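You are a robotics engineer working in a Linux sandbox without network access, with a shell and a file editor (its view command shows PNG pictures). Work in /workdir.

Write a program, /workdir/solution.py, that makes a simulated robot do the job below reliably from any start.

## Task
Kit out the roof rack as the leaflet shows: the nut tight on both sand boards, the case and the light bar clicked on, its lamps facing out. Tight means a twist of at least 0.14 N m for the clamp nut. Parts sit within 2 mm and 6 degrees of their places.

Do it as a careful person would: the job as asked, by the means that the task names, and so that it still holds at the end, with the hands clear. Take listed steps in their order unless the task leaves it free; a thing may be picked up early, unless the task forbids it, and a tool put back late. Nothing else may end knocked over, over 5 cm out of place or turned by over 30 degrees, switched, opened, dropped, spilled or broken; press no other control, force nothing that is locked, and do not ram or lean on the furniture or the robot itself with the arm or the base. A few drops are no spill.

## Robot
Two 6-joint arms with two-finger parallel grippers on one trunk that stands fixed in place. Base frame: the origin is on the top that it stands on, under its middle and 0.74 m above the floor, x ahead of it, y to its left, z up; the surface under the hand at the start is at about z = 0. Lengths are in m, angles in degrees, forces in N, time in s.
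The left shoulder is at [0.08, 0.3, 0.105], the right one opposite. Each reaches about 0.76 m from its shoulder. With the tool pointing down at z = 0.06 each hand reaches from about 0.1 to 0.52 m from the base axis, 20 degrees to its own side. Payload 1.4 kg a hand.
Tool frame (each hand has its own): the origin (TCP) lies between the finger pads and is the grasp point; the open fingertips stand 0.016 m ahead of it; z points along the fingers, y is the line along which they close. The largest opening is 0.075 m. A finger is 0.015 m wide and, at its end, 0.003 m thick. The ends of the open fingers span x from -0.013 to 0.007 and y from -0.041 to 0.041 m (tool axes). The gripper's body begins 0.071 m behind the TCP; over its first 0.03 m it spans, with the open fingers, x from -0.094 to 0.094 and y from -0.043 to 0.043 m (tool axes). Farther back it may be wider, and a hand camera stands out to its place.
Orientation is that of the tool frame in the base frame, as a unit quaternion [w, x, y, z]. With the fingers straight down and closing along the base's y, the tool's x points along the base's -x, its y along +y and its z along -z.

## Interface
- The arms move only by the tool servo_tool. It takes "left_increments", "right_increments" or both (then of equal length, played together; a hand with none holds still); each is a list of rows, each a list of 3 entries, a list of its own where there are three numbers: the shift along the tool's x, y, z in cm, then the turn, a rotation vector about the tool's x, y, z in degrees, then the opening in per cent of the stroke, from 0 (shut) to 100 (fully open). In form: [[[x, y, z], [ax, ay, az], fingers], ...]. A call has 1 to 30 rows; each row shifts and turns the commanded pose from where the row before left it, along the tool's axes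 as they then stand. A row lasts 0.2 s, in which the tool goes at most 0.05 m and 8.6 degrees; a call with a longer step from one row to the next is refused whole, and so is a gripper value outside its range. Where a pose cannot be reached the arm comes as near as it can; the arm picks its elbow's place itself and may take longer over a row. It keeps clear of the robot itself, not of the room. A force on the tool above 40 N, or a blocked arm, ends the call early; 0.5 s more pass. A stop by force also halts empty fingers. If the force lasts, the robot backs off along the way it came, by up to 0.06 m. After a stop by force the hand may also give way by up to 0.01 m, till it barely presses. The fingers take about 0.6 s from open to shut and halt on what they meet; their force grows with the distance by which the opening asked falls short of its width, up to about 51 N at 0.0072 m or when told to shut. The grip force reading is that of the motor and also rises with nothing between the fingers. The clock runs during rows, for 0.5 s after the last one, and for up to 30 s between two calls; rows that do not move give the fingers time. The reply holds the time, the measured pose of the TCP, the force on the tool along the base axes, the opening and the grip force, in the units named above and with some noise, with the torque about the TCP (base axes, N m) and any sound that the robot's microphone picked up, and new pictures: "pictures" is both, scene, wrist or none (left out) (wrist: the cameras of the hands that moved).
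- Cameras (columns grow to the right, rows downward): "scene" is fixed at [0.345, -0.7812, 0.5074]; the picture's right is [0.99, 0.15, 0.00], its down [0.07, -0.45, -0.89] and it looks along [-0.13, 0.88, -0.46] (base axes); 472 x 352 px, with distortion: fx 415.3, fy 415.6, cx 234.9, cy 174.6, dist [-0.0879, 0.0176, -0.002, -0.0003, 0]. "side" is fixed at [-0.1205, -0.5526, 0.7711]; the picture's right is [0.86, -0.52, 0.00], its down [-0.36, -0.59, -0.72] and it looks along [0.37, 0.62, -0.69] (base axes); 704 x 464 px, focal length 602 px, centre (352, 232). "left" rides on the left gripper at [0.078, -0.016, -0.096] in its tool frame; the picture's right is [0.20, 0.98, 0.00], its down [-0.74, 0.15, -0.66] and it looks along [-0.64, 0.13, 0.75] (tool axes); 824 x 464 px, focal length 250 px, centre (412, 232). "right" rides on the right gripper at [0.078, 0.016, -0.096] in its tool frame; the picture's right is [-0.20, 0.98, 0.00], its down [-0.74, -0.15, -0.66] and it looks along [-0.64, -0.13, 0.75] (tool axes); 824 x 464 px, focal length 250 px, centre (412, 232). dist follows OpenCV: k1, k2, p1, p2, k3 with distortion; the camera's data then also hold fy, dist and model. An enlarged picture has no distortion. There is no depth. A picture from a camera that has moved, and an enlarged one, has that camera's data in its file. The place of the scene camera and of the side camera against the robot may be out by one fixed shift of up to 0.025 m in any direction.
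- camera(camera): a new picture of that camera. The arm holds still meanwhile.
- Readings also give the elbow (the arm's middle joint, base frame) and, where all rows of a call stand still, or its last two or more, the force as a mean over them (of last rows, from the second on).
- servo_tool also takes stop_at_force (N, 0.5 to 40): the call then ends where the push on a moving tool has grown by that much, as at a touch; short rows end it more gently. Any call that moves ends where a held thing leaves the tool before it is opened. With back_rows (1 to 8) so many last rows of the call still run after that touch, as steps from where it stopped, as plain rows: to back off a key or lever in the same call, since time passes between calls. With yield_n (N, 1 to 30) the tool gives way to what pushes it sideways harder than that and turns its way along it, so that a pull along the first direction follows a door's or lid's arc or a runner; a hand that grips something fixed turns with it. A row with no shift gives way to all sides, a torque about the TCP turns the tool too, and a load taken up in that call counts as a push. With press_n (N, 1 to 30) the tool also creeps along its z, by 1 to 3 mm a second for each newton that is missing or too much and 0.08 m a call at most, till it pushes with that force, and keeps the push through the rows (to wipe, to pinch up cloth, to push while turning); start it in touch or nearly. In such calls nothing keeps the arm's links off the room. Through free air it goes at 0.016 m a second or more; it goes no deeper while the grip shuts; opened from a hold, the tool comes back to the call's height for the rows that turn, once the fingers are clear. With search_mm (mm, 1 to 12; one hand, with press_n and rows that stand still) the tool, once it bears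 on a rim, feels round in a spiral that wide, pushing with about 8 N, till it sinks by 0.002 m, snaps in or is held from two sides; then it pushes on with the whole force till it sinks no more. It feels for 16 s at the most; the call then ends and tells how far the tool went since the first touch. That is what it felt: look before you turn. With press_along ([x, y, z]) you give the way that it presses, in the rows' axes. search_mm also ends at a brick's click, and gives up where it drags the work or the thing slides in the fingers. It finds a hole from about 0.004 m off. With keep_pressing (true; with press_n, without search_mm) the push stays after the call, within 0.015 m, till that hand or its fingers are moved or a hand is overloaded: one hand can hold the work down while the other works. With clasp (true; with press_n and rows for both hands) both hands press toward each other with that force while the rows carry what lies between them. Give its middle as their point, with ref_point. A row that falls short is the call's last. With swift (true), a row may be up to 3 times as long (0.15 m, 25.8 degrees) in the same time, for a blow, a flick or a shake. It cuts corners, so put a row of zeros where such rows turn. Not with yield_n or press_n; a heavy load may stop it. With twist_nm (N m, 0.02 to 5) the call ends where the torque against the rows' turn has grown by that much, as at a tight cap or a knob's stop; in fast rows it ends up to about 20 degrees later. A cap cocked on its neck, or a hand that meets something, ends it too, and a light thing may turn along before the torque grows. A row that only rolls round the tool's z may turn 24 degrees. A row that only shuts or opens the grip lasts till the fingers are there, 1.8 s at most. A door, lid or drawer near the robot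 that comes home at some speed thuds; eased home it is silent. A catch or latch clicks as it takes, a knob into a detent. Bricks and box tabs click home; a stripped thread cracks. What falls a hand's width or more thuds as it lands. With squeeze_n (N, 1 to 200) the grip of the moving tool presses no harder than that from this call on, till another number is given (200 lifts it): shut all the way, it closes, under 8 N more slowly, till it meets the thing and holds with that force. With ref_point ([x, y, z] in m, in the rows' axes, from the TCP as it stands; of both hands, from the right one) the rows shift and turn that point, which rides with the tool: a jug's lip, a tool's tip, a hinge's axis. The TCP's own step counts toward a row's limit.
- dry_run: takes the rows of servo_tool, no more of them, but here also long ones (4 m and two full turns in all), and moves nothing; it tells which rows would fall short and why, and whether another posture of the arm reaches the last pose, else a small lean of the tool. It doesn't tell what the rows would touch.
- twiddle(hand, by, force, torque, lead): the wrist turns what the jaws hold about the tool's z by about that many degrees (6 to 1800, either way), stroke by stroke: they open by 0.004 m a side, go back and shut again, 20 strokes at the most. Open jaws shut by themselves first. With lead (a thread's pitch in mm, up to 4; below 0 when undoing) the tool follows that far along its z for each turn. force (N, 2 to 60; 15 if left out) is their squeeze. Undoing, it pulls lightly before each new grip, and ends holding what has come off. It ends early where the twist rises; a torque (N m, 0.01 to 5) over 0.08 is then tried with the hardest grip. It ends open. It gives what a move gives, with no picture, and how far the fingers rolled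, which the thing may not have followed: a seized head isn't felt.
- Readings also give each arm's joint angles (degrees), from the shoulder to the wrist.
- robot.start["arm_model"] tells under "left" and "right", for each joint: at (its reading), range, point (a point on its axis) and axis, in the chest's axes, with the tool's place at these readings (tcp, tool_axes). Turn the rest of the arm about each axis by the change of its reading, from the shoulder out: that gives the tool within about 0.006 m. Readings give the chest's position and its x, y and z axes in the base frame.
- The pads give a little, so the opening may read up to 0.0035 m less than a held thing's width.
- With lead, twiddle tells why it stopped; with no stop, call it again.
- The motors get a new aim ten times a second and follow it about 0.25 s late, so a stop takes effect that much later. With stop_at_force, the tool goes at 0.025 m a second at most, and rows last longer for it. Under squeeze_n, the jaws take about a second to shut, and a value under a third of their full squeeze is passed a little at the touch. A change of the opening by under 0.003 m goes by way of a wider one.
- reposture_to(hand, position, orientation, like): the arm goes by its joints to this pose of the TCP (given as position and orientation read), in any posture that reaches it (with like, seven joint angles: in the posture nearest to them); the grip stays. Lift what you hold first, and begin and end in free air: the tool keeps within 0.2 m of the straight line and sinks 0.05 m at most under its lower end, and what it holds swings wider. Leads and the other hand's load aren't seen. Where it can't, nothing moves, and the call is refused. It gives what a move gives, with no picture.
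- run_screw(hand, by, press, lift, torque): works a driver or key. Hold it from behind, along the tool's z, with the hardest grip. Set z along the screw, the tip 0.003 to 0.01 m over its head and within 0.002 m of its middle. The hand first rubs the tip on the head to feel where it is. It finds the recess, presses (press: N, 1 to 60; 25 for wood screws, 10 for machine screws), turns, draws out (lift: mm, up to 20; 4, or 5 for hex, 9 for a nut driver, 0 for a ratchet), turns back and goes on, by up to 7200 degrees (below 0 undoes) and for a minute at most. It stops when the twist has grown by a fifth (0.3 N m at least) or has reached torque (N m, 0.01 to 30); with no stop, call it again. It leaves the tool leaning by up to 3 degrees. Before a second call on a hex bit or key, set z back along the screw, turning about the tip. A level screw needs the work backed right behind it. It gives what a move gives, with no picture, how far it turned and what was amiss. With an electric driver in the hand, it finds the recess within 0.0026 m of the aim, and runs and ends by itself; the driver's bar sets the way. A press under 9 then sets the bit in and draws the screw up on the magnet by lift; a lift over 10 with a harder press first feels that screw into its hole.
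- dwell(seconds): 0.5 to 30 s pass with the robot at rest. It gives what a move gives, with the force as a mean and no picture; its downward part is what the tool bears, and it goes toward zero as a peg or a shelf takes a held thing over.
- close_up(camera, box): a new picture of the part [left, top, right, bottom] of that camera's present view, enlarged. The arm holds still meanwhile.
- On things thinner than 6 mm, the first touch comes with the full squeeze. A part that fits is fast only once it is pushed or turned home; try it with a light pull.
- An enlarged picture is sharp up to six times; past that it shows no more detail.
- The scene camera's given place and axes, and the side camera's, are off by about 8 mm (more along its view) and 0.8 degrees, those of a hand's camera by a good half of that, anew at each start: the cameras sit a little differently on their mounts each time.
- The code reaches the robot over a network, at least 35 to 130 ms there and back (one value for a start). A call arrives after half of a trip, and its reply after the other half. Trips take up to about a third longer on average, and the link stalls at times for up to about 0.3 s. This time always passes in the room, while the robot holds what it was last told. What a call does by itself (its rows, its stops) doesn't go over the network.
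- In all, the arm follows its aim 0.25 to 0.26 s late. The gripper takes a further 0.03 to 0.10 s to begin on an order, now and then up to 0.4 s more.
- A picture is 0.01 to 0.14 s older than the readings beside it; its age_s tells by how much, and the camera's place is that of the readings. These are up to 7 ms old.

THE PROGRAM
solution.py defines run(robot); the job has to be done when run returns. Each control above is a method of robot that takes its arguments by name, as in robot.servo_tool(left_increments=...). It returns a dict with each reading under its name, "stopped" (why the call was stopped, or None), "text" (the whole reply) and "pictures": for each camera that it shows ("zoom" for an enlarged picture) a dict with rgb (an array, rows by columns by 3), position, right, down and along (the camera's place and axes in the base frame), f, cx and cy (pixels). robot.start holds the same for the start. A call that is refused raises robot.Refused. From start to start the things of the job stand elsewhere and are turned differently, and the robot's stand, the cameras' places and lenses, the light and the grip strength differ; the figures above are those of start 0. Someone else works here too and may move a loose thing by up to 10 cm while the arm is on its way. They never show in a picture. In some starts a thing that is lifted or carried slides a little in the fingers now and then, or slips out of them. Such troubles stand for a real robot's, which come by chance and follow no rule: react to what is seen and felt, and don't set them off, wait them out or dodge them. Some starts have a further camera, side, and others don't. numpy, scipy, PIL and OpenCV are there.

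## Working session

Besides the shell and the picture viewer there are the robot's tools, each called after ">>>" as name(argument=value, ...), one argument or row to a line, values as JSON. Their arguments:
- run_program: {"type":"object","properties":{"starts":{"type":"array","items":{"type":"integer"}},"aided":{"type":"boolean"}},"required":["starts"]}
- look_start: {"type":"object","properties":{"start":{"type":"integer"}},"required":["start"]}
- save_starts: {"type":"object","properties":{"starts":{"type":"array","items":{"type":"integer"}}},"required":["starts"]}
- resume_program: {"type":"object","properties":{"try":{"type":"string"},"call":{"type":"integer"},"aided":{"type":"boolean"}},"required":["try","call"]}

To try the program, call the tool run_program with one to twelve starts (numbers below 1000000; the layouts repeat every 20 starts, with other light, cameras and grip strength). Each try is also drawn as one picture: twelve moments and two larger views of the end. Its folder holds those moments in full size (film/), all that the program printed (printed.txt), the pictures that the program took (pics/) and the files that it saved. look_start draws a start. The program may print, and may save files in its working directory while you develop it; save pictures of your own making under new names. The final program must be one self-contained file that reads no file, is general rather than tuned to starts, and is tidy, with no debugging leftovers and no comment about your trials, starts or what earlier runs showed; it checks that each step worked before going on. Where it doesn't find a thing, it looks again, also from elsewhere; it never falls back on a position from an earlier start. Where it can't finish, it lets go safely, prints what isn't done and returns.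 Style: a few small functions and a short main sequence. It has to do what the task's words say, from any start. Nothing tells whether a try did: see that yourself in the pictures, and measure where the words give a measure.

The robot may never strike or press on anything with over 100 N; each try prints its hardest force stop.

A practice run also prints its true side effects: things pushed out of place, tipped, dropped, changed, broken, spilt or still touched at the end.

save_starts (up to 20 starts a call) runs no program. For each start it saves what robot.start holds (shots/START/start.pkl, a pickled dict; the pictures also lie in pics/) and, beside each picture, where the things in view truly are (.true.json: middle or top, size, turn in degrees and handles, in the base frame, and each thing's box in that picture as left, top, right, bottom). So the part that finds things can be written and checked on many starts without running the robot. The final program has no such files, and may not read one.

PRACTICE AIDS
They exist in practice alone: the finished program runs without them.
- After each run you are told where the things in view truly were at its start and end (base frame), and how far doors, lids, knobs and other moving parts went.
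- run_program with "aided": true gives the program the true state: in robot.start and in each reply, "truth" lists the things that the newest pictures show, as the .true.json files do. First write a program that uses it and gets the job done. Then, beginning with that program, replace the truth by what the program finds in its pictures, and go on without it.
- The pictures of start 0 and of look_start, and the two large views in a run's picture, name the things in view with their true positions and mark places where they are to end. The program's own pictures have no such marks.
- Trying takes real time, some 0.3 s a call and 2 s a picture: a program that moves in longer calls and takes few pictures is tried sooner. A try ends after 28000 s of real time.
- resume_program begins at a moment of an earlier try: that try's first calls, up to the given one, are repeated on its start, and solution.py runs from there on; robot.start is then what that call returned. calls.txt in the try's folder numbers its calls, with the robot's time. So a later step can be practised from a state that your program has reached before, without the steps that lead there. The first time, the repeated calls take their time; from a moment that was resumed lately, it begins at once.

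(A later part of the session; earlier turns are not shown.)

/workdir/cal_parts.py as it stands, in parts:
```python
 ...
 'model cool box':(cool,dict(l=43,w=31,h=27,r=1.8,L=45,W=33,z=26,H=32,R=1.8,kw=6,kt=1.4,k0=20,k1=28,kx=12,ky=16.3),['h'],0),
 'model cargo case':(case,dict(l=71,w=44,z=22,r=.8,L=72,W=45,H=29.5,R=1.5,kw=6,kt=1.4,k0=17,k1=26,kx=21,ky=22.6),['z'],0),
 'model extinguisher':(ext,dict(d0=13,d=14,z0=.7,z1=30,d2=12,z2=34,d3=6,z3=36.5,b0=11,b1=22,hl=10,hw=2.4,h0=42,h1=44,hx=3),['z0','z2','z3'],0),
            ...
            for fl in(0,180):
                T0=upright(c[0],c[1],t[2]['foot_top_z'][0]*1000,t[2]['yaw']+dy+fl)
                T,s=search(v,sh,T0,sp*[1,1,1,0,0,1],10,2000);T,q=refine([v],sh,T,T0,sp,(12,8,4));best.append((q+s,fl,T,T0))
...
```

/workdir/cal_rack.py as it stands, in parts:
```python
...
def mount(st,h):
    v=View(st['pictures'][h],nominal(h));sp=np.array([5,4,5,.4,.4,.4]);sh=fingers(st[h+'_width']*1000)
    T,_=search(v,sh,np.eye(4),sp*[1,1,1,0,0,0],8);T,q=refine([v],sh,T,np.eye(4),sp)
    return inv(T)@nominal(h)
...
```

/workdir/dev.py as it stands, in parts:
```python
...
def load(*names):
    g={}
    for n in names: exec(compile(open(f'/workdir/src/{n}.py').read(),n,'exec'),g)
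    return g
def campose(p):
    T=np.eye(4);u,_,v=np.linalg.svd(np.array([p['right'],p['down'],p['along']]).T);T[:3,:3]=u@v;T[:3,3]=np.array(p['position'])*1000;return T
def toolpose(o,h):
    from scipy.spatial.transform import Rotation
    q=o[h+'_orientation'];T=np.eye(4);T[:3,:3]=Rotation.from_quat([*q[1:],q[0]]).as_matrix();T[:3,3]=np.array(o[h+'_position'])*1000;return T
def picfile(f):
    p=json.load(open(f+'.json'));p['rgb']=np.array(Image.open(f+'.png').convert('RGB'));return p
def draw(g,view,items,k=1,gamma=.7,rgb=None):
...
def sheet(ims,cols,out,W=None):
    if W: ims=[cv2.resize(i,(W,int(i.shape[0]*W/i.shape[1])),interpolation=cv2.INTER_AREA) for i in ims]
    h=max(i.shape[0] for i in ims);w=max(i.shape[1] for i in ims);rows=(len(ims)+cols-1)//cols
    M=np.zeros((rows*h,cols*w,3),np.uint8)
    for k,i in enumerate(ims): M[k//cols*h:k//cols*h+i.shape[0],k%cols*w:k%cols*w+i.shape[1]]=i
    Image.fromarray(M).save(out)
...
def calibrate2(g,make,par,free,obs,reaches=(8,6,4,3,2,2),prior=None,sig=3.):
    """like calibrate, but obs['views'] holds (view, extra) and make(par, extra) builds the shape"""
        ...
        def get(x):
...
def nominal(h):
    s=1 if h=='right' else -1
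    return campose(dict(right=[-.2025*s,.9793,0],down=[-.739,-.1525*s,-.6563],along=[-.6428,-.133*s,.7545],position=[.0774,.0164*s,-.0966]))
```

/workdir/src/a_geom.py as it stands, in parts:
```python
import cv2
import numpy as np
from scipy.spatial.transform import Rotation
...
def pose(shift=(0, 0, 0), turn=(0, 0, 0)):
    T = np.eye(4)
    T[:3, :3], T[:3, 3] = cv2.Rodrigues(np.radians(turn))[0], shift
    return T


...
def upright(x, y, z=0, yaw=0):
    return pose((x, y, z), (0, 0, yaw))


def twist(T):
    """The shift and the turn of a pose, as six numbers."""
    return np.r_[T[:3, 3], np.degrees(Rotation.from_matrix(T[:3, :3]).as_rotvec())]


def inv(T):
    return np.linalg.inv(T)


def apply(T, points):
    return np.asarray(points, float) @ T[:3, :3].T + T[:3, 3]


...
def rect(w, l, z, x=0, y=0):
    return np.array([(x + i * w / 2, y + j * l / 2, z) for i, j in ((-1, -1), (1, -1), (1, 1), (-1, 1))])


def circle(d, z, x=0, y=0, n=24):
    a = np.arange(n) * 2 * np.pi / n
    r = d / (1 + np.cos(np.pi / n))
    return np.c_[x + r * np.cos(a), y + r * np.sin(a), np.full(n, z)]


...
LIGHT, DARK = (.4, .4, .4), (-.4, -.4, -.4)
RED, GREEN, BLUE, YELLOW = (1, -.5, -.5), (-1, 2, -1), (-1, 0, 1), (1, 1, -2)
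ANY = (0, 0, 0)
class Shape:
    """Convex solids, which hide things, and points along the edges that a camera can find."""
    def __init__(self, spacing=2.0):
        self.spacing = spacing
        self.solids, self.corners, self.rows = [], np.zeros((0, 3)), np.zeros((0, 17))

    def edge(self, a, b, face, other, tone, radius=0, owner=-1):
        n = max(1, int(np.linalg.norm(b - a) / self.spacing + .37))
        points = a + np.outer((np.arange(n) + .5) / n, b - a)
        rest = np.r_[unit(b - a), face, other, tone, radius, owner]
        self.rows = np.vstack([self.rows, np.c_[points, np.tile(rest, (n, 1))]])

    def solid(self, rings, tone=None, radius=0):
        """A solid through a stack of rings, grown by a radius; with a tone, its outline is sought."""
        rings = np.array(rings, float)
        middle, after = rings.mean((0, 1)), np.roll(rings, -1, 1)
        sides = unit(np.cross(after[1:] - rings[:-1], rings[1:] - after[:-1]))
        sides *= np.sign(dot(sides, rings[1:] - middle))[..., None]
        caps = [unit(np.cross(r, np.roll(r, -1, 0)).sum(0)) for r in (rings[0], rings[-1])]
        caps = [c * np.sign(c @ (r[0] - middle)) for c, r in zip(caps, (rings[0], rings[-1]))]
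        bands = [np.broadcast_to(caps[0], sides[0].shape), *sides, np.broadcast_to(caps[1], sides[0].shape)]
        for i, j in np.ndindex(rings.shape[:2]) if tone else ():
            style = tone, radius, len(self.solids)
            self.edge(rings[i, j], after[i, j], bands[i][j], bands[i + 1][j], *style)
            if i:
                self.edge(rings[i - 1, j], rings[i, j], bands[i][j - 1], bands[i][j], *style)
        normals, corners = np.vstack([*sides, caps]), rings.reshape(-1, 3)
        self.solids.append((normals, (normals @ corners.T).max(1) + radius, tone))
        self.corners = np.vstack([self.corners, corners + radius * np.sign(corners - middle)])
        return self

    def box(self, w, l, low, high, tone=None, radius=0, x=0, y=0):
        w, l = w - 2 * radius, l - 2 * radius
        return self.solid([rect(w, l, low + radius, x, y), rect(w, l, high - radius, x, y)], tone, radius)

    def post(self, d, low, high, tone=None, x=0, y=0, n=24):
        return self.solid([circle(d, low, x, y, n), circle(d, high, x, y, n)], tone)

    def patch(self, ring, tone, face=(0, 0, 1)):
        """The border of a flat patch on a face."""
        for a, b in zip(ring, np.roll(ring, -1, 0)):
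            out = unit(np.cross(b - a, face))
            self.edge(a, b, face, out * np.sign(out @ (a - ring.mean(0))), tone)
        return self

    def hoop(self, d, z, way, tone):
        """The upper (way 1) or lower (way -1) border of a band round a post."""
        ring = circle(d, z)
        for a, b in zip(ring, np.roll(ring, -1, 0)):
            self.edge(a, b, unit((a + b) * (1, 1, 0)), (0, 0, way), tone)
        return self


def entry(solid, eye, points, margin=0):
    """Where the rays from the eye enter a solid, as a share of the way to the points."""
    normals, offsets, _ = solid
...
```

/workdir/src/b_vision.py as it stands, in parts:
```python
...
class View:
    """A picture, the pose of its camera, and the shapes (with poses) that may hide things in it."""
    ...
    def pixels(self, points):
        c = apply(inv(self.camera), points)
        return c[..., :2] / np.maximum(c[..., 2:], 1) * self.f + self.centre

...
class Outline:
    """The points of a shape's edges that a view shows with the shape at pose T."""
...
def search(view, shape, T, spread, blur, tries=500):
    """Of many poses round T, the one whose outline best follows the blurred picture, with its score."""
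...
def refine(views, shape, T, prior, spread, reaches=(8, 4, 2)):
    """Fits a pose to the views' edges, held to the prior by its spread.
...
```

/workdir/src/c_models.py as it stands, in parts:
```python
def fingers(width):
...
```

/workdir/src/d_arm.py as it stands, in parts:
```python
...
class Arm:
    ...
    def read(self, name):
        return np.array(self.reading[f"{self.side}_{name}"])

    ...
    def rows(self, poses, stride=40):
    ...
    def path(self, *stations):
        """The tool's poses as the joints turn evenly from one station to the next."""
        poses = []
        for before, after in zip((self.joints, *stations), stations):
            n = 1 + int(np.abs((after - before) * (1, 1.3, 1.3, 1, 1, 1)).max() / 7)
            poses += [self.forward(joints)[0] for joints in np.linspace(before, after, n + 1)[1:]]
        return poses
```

View /workdir/pics/a.png

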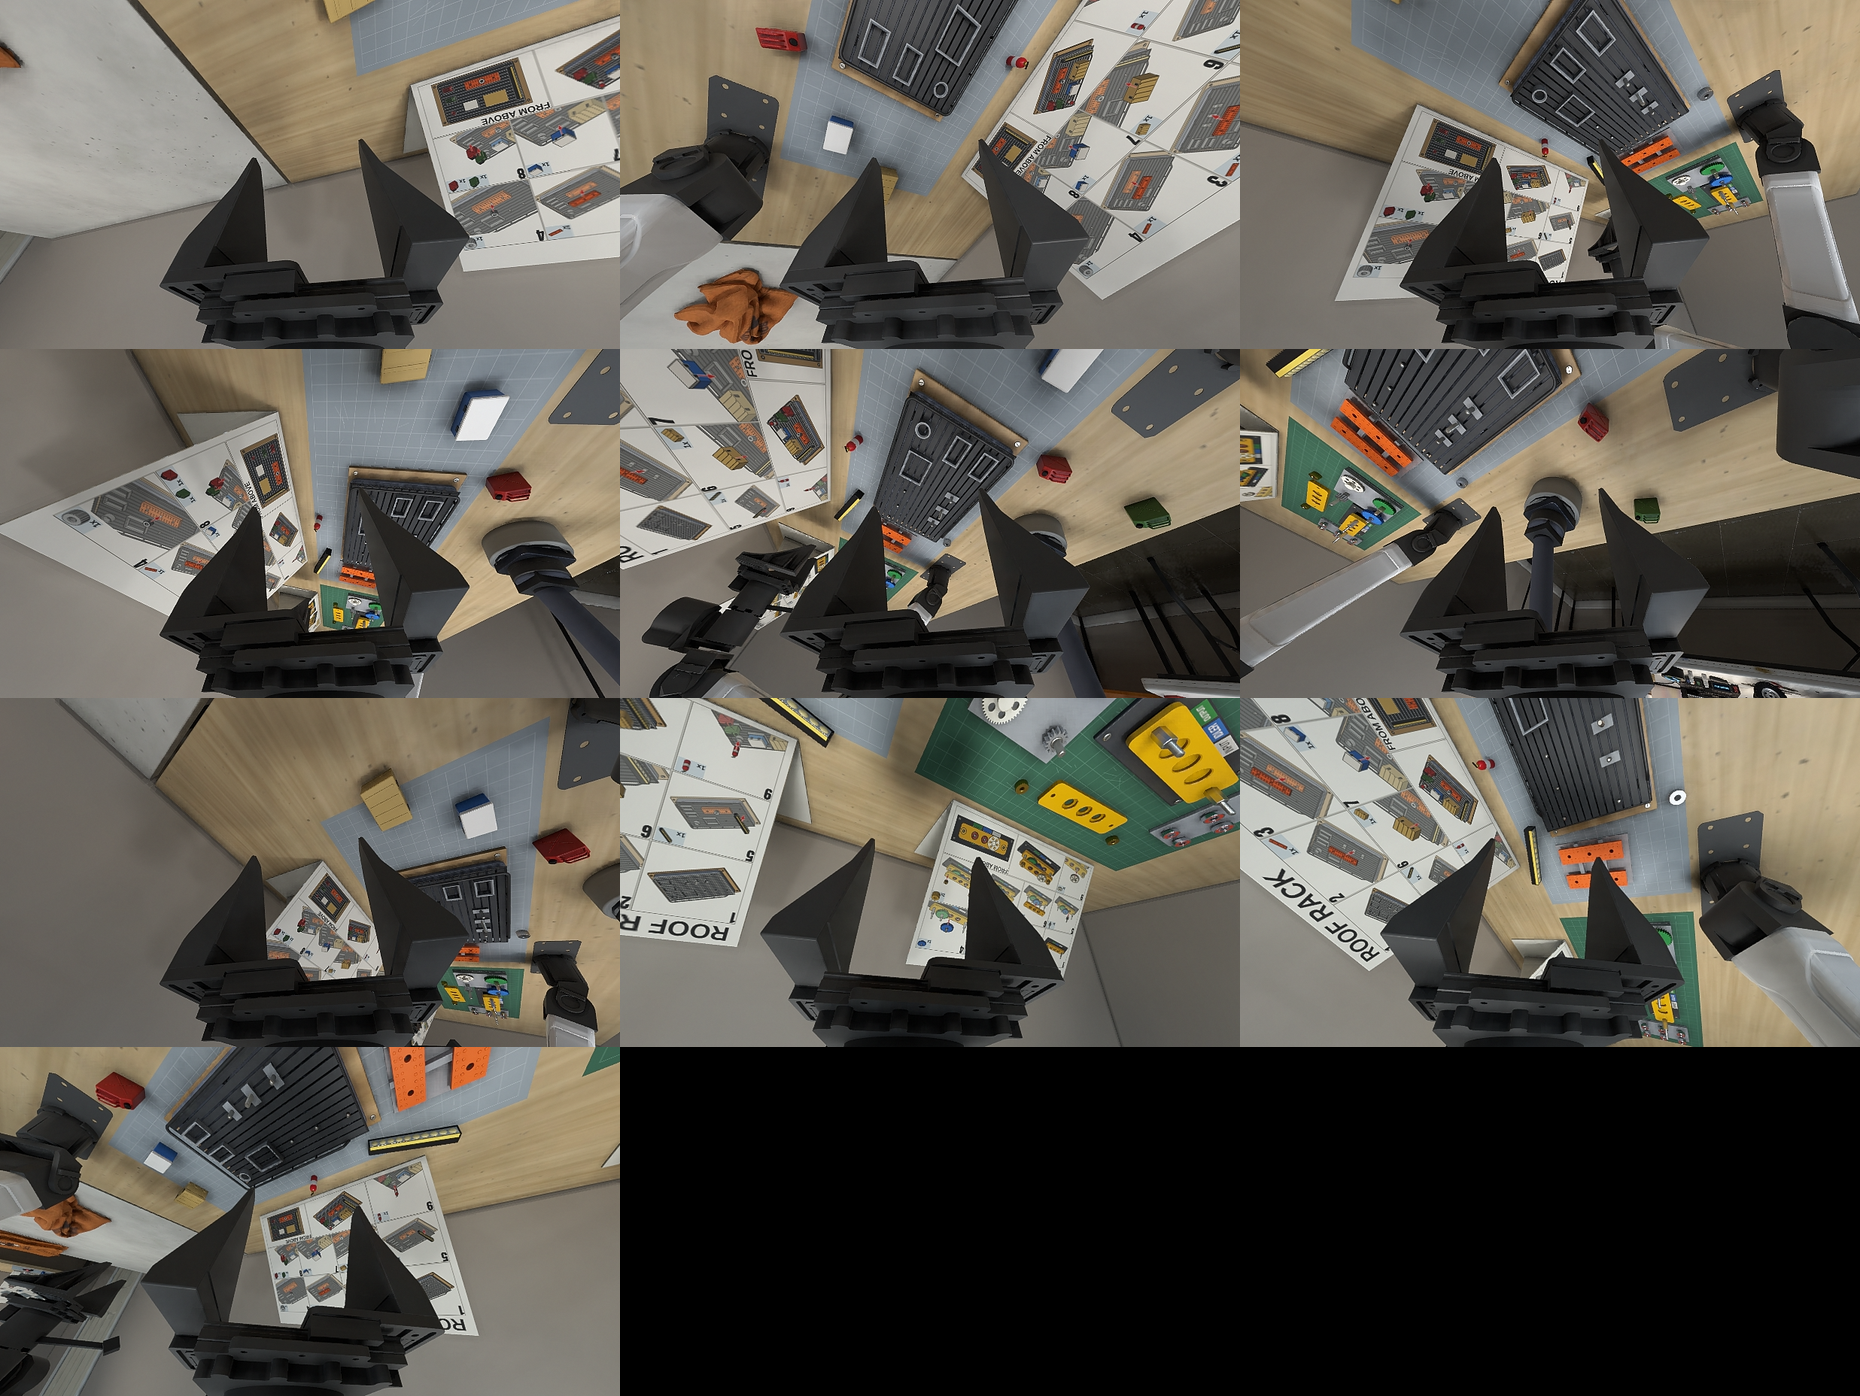

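```bash
cd /workdir && python3 - <<'E'
from dev import *
ims=[]
for name in('model cool box','light bar','model extinguisher'):
  n=0
  for r in('007_start13','007_start9'):
    L=pickle.load(open(f'runs/{r}/log.pkl','rb'))
    for t,o in L:
        if isinstance(t,tuple) and t[0]==name:
            im=o['pictures']['zoom']['rgb'];im=(255*(im/255.)**.75).astype(np.uint8)
            if n<4: ims.append(im[:,182:642] if name!='model extinguisher' else cv2.resize(im[116:348,297:527],None,fx=2,fy=2))
            n+=1
  print(name,n)
sheet(ims,4,'pics/a.png',400)
E
```

```text
model cool box 4
light bar 8
model extinguisher 4
```

View /workdir/pics/a.png

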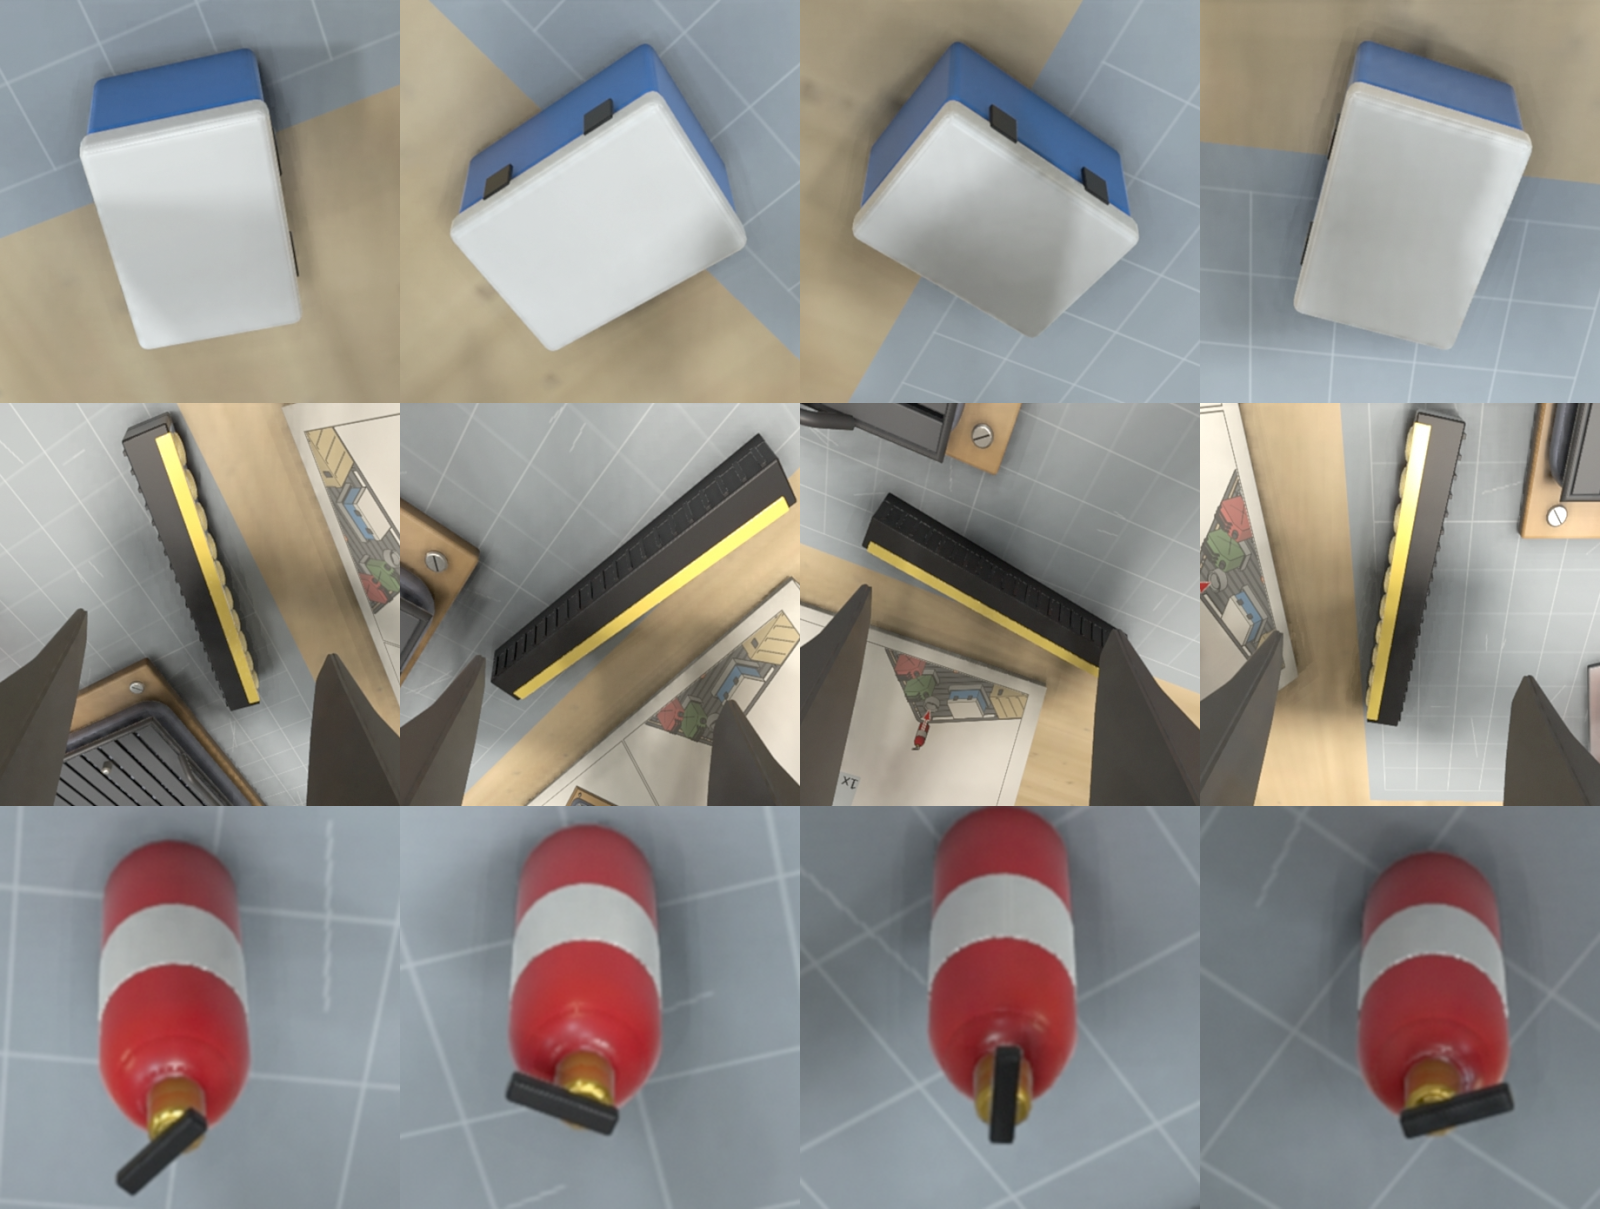

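```bash
cd /workdir && cat > cal_parts2.py <<'E'
from cal_rack import *
import cal_parts as cp
def upright_rect(w,z0,z1,x,y): return np.array([(x-w/2,y,z0),(x+w/2,y,z0),(x+w/2,y,z1),(x-w/2,y,z1)])
def cool(p,x=None):
    s=Shape(1.5).box(p['l'],p['w'],0,p['h'],BLUE,p['r']).box(p['L'],p['W'],p['z'],p['H'],LIGHT,p['R'])
    for x in(-1,1): s.patch(upright_rect(p['kw'],p['k0'],p['k1'],x*p['kx'],-p['ky']),DARK,(0,-1,0))
    return s
def case(p,x=None):
    s=Shape(2).box(p['l'],p['w'],0,p['z'],YELLOW,p['r']).box(p['L'],p['W'],p['z'],p['H'],YELLOW,p['R'])
    for x in(-1,1):
        for y in(-1,1): s.patch(upright_rect(p['kw'],p['k0'],p['k1'],x*p['kx'],y*p['ky']),DARK,(0,y,0))
    return s
def ext(p,x=None):
    s=Shape(1.5).solid([circle(p['d0'],0),circle(p['d'],p['z0']),circle(p['d'],p['z1']),circle(p['d2'],p['z2']),circle(p['d3'],p['z3'])],RED)
    s.rows=s.rows[(s.rows[:,2]<13)|(s.rows[:,2]>26.7)]
    s.hoop(p['d'],p['b0'],1,RED).hoop(p['d'],p['b1'],-1,RED).post(5.6,35,41.5,n=8)
    return s.box(p['hl'],p['hw'],p['h0'],p['h1'],DARK,x=p['hx'])
def bar(p,x=None):
    s=Shape(2).box(p['l'],p['w'],0,p['h'],DARK,y=p['y'])
    s.rows=s.rows[(s.rows[:,1]<p['y']+p['w']/2-.2)|(s.rows[:,2]<.1)|(np.abs(s.rows[:,5])>.9)]
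    s.box(122,2,6,17,y=7).box(120,1.2,3,18,y=-7.6)
    return s.patch(rect(p['sl'],p['sw'],p['sz'],0,p['sy']),YELLOW)
SPEC={'model cool box':(cool,dict(l=42.6,w=30.9,h=27,r=1.2,L=45,W=33,z=25.4,H=32.2,R=2.2,kw=6,k0=20,k1=29,kx=12.5,ky=17),['h'],0),
 'model cargo case':(case,dict(l=70.5,w=44.4,z=22,r=1.3,L=71.8,W=45.7,H=30.25,R=2.3,kw=5.7,k0=16.6,k1=27.3,kx=20,ky=23.3),['z'],0),
 'model extinguisher':(ext,dict(d0=13,d=13.9,z0=.7,z1=30.3,d2=12,z2=34,d3=6,z3=36.5,b0=14,b1=25.7,hl=9.7,hw=2.2,h0=42.9,h1=44.3,hx=2),['z0','z2','z3'],0),
 'light bar':(bar,dict(l=128,w=14,h=21,y=-.5,sl=124,sw=5.3,sy=4.3,sz=21.3),['y'],90)}
ims=[]
for name,(mk,par,fixed,dy) in SPEC.items():
    obs=[];sh=mk(par)
    for r in('007_start13','007_start9'):
        L=pickle.load(open(f'runs/{r}/log.pkl','rb'));X={h:mount(L[0][1],h) for h in('left','right')}
        for i,(t,o) in enumerate(L):
            if not isinstance(t,tuple) or t[0]!=name: continue
            h=t[1];W=toolpose(L[i-1][1],h);v=View(o['pictures']['zoom'],W@X[h],[(fingers(75),W)]);c=np.array(t[2]['centre'])*1000
            sp=np.array([8,8,3,.8,.8,1.5]);best=[]
            for fl in(0,180) if 'cool' in name else (0,):
                T0=upright(c[0],c[1],t[2]['foot_top_z'][0]*1000,t[2]['yaw']+dy+fl)
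                T,s=search(v,sh,T0,sp*[1,1,1,0,0,1],10,2000);T,q=refine([v],sh,T,T0,sp,(12,8,4));l=Outline(v,sh,T);best.append((round((2*q-1)*l.weight.sum()),fl,T,T0))
            if 'cool' in name: print([b[:2] for b in best])
            q,fl,T,T0=best[0];obs.append(dict(views=[(v,0)],T=T,prior=T0,spread=sp,fl=fl))
    pr={'model cool box':{'L':(45,.1)},'model cargo case':{'L':(72,.1)},'model extinguisher':{'d':(14,.05)},'light bar':{'l':(128,.1)}}.get(name)
    print(name);par=calibrate2(g,mk,par,[k for k in par if k not in fixed],obs,reaches=(4,4,3,2,2,1.5,1.5),sig=2,prior=pr)
    print('   ',[float(round(refine([o['views'][0][0]],mk(par),o['T'],o['prior'],o['spread'],(2,))[1],2)) for o in obs],'dz',[float(round(twist(inv(o['prior'])@o['T'])[2],1)) for o in obs])
    for o in (obs[0],obs[2]):
        v=o['views'][0][0];im=draw(g,v,[(mk(par),o['T'])]);ims.append(im[:,182:642])
sheet(ims,4,'pics/a.png',400)
E
python3 cal_parts2.py; python3 -c "
import pickle;p,_=pickle.load(open('rackcal2.pkl','rb'));print({k:round(float(v),2) for k,v in p.items()})"
```

```text
[(67, 0), (65, 180)]
[(98, 0), (112, 180)]
[(66, 0), (87, 180)]
[(86, 0), (69, 180)]
model cool box
rms 0.267 l=42.61(0.37) w=30.81(0.28) r=0.51(0.54) L=44.99(0.10) W=33.04(0.09) z=25.37(0.46) H=32.27(0.39) R=2.24(0.53) kw=6.20(0.18) k0=19.55(0.37) k1=28.47(0.41) kx=10.93(0.10) ky=16.54(0.12)
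    [0.96, 0.94, 0.86, 0.83] dz [-0.8, 0.2, -0.6, -1.4]
model cargo case
rms 0.196 l=70.12(0.29) w=44.06(0.28) r=0.74(0.49) L=71.95(0.10) W=45.86(0.13) H=30.59(0.39) R=2.75(0.58) kw=6.07(0.18) k0=15.35(0.42) k1=27.59(0.47) kx=20.06(0.11) ky=23.00(0.13)
    [0.94, 0.86, 1.0, 1.0, 0.98, 0.98, 0.83, 1.0] dz [-2.1, -2.5, -1.7, -0.5, -2.1, -1.8, -2.6, -3.3]
model extinguisher
rms 0.306 d0=13.00(2.00) d=13.98(0.05) z1=30.11(0.52) d2=12.24(0.27) d3=6.00(2.00) b0=14.20(0.19) b1=25.93(0.29) hl=9.67(0.17) hw=2.18(0.18) h0=43.24(0.46) h1=44.60(0.41) hx=1.96(0.10)
    [0.91, 0.95, 0.92, 0.93] dz [-0.9, -0.7, -1.1, -2.4]
light bar
rms 0.138 l=128.01(0.10) w=15.43(0.20) h=20.35(0.40) sl=122.78(0.27) sw=5.33(0.04) sy=5.24(0.10) sz=20.93(0.30)
    [0.64, 0.96, 1.0, 0.75, 0.98, 0.95, 0.77, 1.0] dz [-0.4, 2.9, -0.5, -1.4, 0.1, 1.5, 1.5, -0.2]
{'Ax': -8.08, 'Ay': -113.89, 'Aw': 24.15, 'Al': 42.15, 'At': 3.08, 'Az': 39.5, 'Bx': 35.89, 'By': -113.98, 'Cx': 77.81, 'Cy': -56.01, 'Cw': 39.19, 'Cl': 51.12, 'Ct': 3.09, 'Cz': 39.73, 'padw': 23.75, 'padl': 11.88, 'padz': 34.0, 'ringx': 89.61, 'ringy': -117.92, 'ringz': 41.95, 'ringd': 21.43, 'ringi': 14.63, 'ch': 1.61, 'dz': 29.38, 'dx': 41.92, 'dy': -19.48, 'dw': 162.1, 'dl': 252.67, 'dlow': 23.75, 'pitch': 11.38, 'gap': 2.44, 'pw': 176.23, 'pl': 284.96, 'plow': 0.96, 'ptop': 7.23, 'px': 42.36, 'py': -21.89, 'pegd': 3.22, 'pegz': 33.79, 'x1': 77.68, 'y1': 2.75, 'x2': 77.76, 'y2': 47.09, 'x3': 83.87, 'y3': 91.69, 'x4': 0.0, 'y4': 91.57, 'studd': 4.13, 'studz': 57.13, 'sx': 0.06, 'sy': 0.1, 'pind': 2.63, 'pinz': 48.06}
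```

View /workdir/pics/a.png

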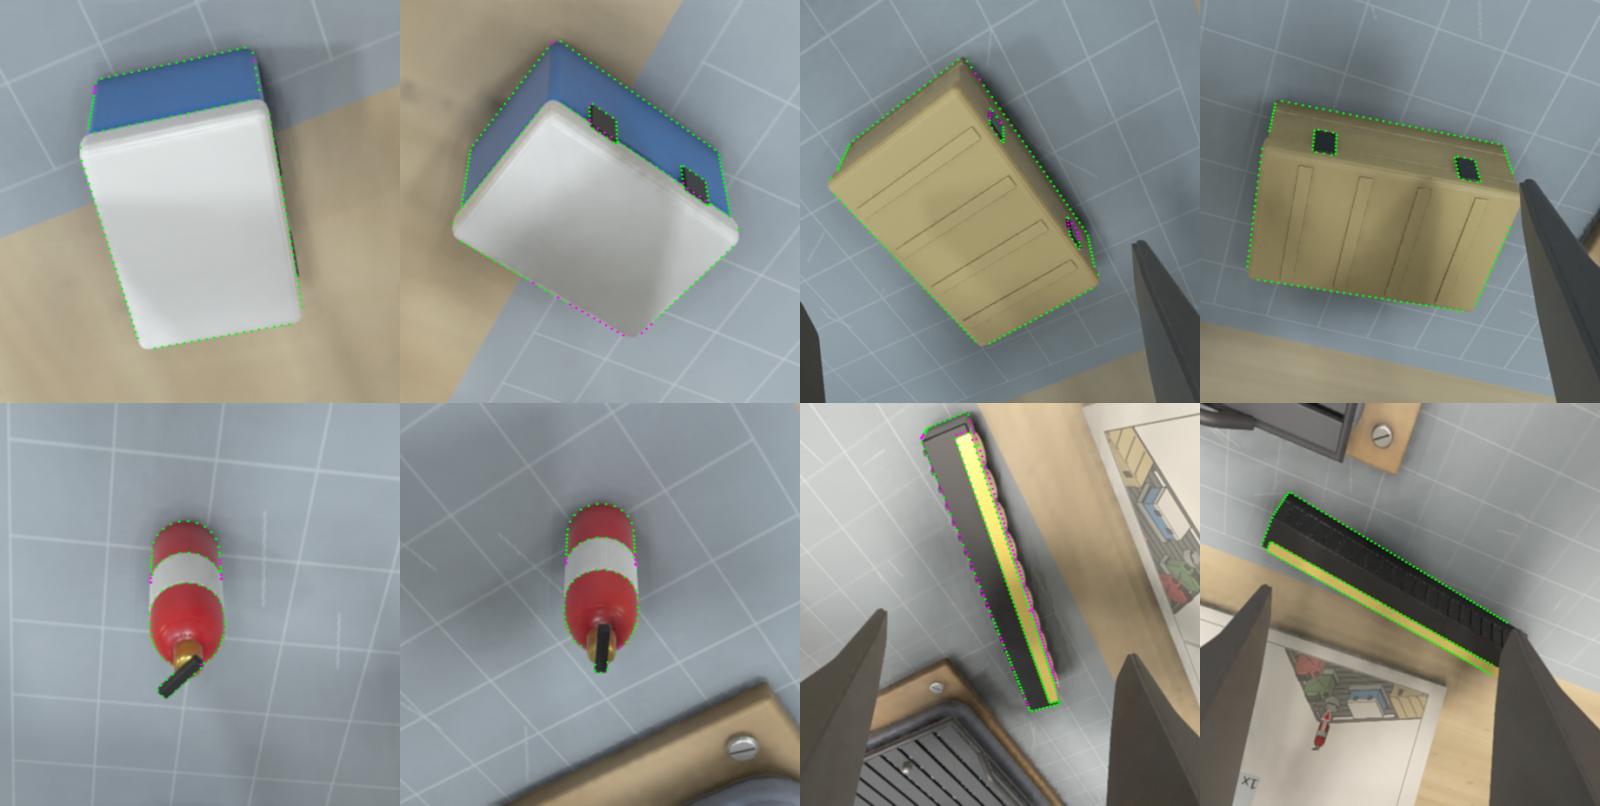

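```bash
cd /workdir && python3 - <<'E'
s=open('src/a_geom.py').read()
s=s.replace('''def circle(d, z''','''def panel(w, low, high, x, y):
    return np.array([(x - w / 2, y, low), (x + w / 2, y, low), (x + w / 2, y, high), (x - w / 2, y, high)])


def circle(d, z''')
s=s.replace('''        self.solids, self.corners, self.rows = [], np.zeros((0, 3)), np.zeros((0, 17))
''','''        self.solids, self.rings, self.rows = [], [], np.zeros((0, 17))
''')
s=s.replace('''        self.corners = np.vstack([self.corners, corners + radius * np.sign(corners - middle)])
''','''        self.rings.append(rings + radius * np.sign(rings - middle))
''')
s=s.replace('''        return self


def entry(''','''        return self

    @cached_property
    def skin(self):
        """Points all over the sides of the solids."""
        points = []
        for rings in self.rings:
            step = max(6, np.ptp(rings) / 14)
            for low, high in zip(rings, rings[1:]):
                for ring in np.linspace(low, high, 2 + int(np.abs(high - low).max() / step)):
                    points += [np.linspace(a, b, 1 + int(np.abs(b - a).max() / step), endpoint=False)
                               for a, b in zip(ring, np.roll(ring, -1, 0))]
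        return np.vstack(points)

    @cached_property
    def bounds(self):
        corners = np.vstack([rings.reshape(-1, 3) for rings in self.rings])
        return np.array([corners.min(0), corners.max(0)])

    def distance(self, points, most=40):
        """How near the points come to the solids; below zero inside."""
        points = points[((points > self.bounds[0] - most) & (points < self.bounds[1] + most)).all(1)]
        return min((points @ normals.T - offsets).max(1).min(initial=most) for normals, offsets, _ in self.solids)


def entry(''')
s=s.replace("import cv2\n","from functools import cache, cached_property\n\nimport cv2\n")
open('src/a_geom.py','w').write(s)
E
cat > src/c_models.py <<'E'


# ------------------------------------------------------- the robot's shapes


@cache
def fingers(width):
    shape = Shape()
    for side in (1, -1):
        rings = [[(x, side * (width / 2 + y), z) for x, y in ((6, inner), (6, outer), (back, thin), (back, inner))]
                 for z, back, inner, outer, thin in ((15.7, -6, 0, 2.8, 2), (-10.2, -28.7, .75, 7.4, 3),
                                                     (-52, -66.9, 3.55, 24.9, 5))]
        shape.solid(rings[:2], DARK).solid(rings[1:], DARK)
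    shape.rows = shape.rows[shape.rows[:, 2] > -40]
    return shape.box(110, 50 + width, -71, -52, x=-39).box(100, 100, -130, -71, x=-25)


WRIST = Shape().box(45, 60, -120, -78, x=78).post(165, -240, -135, x=-44, n=12)
TRUNK = (Shape().post(100, 0, 40, n=12).post(76, 0, 100, n=12).post(90, 0, 150, None, 60, 300, 12)
         .post(90, 0, 150, None, 60, -300, 12).solid([circle(50, 90, n=8), circle(50, 500, -230, n=8)]))

# -------------------------------------------------------- the job's shapes
# The rack's frame: on the table under the stud, with y towards the light bar and x across the deck.

DECK = 30
WELLS = (24.2, 42.2, -8, -114), (24.2, 42.2, 36, -114), (39.2, 51.2, 78, -56)
PEGS = (78, 3), (78, 47), (0, 91.7), (84, 91.7)


def rack_shape(slats):
    shape = Shape(2.5)
    for w, l, x, y in WELLS:
        shape.patch(rect(w, l, 39.6, x, y), LIGHT).patch(rect(w - 6.2, l - 6.2, 38, x, y), DARK)
        shape.box(w, l, DECK, 37.5, x=x, y=y)
    shape.patch(circle(21.4, 42, 89.7, -118), LIGHT).patch(circle(14.6, 40.4, 89.7, -118), DARK)
    shape.post(21.5, DECK, 38, None, 89.7, -118, 8)
    for y, top, spot in ((-38, 48, 2.6), (0, 57, 4.1), (38, 48, 2.6)):
        shape.patch(rect(23.8, 11.9, 34, 0, y), LIGHT).box(25, 13, DECK, 33.9, y=y)
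        shape.patch(circle(spot, top, 0, y, 8), LIGHT).post(7, 34, top - 1, y=y, n=8)
    for x, y in PEGS:
        shape.patch(circle(3.2, 33.8, x, y, 8), LIGHT)
    shape.spacing = 8
    for x in 42 + 11.38 * np.arange(-6, 7) if slats else ():
        for side in (1, -1):
            ends = np.array([(x + 1.22 * side, y, 29.4) for y in (-135, 95)])
            shape.edge(*ends, (0, 0, 1), (side, 0, 0), DARK)
    shape.spacing = 4
    shape.box(162.1, 252.7, 23.8, 29.3, DARK, x=42, y=-19.5).box(176.2, 285, 1, 7.2, YELLOW, x=42.3, y=-22)
    shape.box(150, 240, 8, 26, x=42, y=-20).box(162, 5, 38, 43, x=42, y=-143.5)
    return shape.box(5, 215, 38, 43, x=-36.5, y=-38).box(5, 215, 38, 43, x=120.5, y=-38)


def board_shape():
    shape = Shape().box(111.9, 31.7, 0, 6, RED, .5)
    for x in (-38, 0, 38):
        shape.patch(circle(6.9, 6, x, 0, 12), DARK)
    return shape


def nut_shape():
    shape = Shape(1.5).solid([circle(19.55, .6), circle(19.55, 11.2)], ANY)
    return shape.patch(circle(18.8, 12), ANY).patch(circle(8.7, 12, n=16), ANY)


def bar_shape():
    shape = Shape().box(128, 15.5, 0, 20.3, DARK)
    y, z, upward = shape.rows[:, [1, 2, 5]].T
    shape.rows = shape.rows[(y < 7.5) | (z < 1) | (np.abs(upward) > .9)]
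    return shape.box(122, 2, 6, 17, y=8).patch(rect(122.8, 5.3, 20.9, 0, 5.7), YELLOW)


def case_shape():
    shape = Shape().box(70.1, 44.1, 0, 22, YELLOW, .8).box(71.9, 45.8, 22, 30.5, YELLOW, 2.7)
    for x, y in ((-20, -23), (20, -23), (-20, 23), (20, 23)):
        shape.patch(panel(6, 15.4, 27.6, x, y), DARK, (0, np.sign(y), 0))
    return shape


def cool_box_shape():
    shape = Shape(1.5).box(42.6, 30.8, 0, 27, BLUE, .5).box(45, 33, 25.4, 32.3, LIGHT, 2.2)
    for x in (-11, 11):
        shape.patch(panel(6.2, 19.5, 28.5, x, -16.6), DARK, (0, -1, 0))
    return shape


def can_shape(tone):
    side = (-15.75, 1.4), (15.75, 1.4), (15.75, 33.3), (7.15, 38.7), (-15.75, 38.7)
    shape = Shape(1.5).solid([[(x, y, z) for x, z in side] for y in (-6.9, 6.9)], tone, 1.4)
    cap = [apply(pose((14.9, 0, 40.9), (0, 33, 0)), circle(6.8, z, n=16)) for z in (-4.7, 0)]
    return shape.box(22, 15, 39, 47.5, x=-5).solid(cap, DARK)


def extinguisher_shape():
    shape = Shape(1.5).solid([circle(d, z) for d, z in ((13, 0), (14, .7), (14, 30.1), (12.2, 34), (6, 36.5))], RED)
    shape.rows = shape.rows[np.abs(shape.rows[:, 2] - 20) > 7.5]
    shape.hoop(14, 14.2, 1, RED).hoop(14, 25.9, -1, RED).post(5.6, 35, 41.5, n=8)
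    return shape.box(9.7, 2.2, 43.2, 44.6, DARK, x=2)


RACK_ROUGH, RACK = rack_shape(False), rack_shape(True)
E
cat > devs.py <<'E'
from dev import *
import os
g=load('a_geom','b_vision','c_models','d_arm');globals().update(g)
def truth(layout):
    seen=[]
    for f in sorted(glob.glob(f'/workdir/shots/{layout%20}/pics/*.true.json')):
        d=json.load(open(f))
        for t in (d if isinstance(d,list) else d.get('things',d.get('truth'))):
            if not any(s['name']==t['name'] and np.allclose(s['centre'],t['centre'],atol=.003) for s in seen): seen.append(t)
    return seen
def mount(pic,h,width=75):
    v=View(pic,nominal(h));sp=np.array([5,4,5,.4,.4,.4]);sh=fingers(width)
    T,_=search(v,sh,np.eye(4),sp*[1,1,1,0,0,0],8);T,q=refine([v],sh,T,np.eye(4),sp)
    return inv(T)@nominal(h),q
def survey_views(s):
    d=f'/workdir/runs/009_start{s}/pics/';out=[]
    for h in('right','left'):
        X,q=mount(picfile(d+'000_'+h),h)
        for f in sorted(glob.glob(d+f'*_{h}.png')):
            p=picfile(f[:-4]);W=campose(p)@inv(nominal(h));v=View(p,W@X,[(fingers(75),W)]);v.tool=W;v.name=os.path.basename(f)[:-4];out.append(v)
    return out
def wire(im,v,shape,T,col=(0,255,0)):
    for rings in shape.rings:
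        px=v.pixels(apply(T,rings)).round().astype(int)
        for r in px: cv2.polylines(im,[r],True,col,1)
        for r in px.transpose(1,0,2): cv2.polylines(im,[np.ascontiguousarray(r)],False,col,1)
E
cat > t7.py <<'E'
from devs import *
ims=[]
L=Shape().solid([rect(420,193,0),rect(420,2,265,0,70)])
for s,cam in((2,'side'),(5,'side'),(7,'side'),(0,'scene')):
    p=picfile(f'shots/{s}/pics/000_{cam}');v=View(p,campose(p));im=p['rgb'].copy();wire(im,v,TRUNK,np.eye(4))
    st=pickle.load(open(f'shots/{s}/start.pkl','rb'))
    for h in('left','right'): W=toolpose(st,h);wire(im,v,WRIST,W,(255,0,0));wire(im,v,fingers(75),W,(255,0,255))
    for t in truth(s):
        if 'leaflet' in t['name']: wire(im,v,L,upright(t['centre'][0]*1000,t['centre'][1]*1000,0,t['yaw']),(0,0,255))
    ims.append(im)
sheet(ims,2,'pics/a.png',704)
E
python3 t7.py
```

```text
(no output)
```

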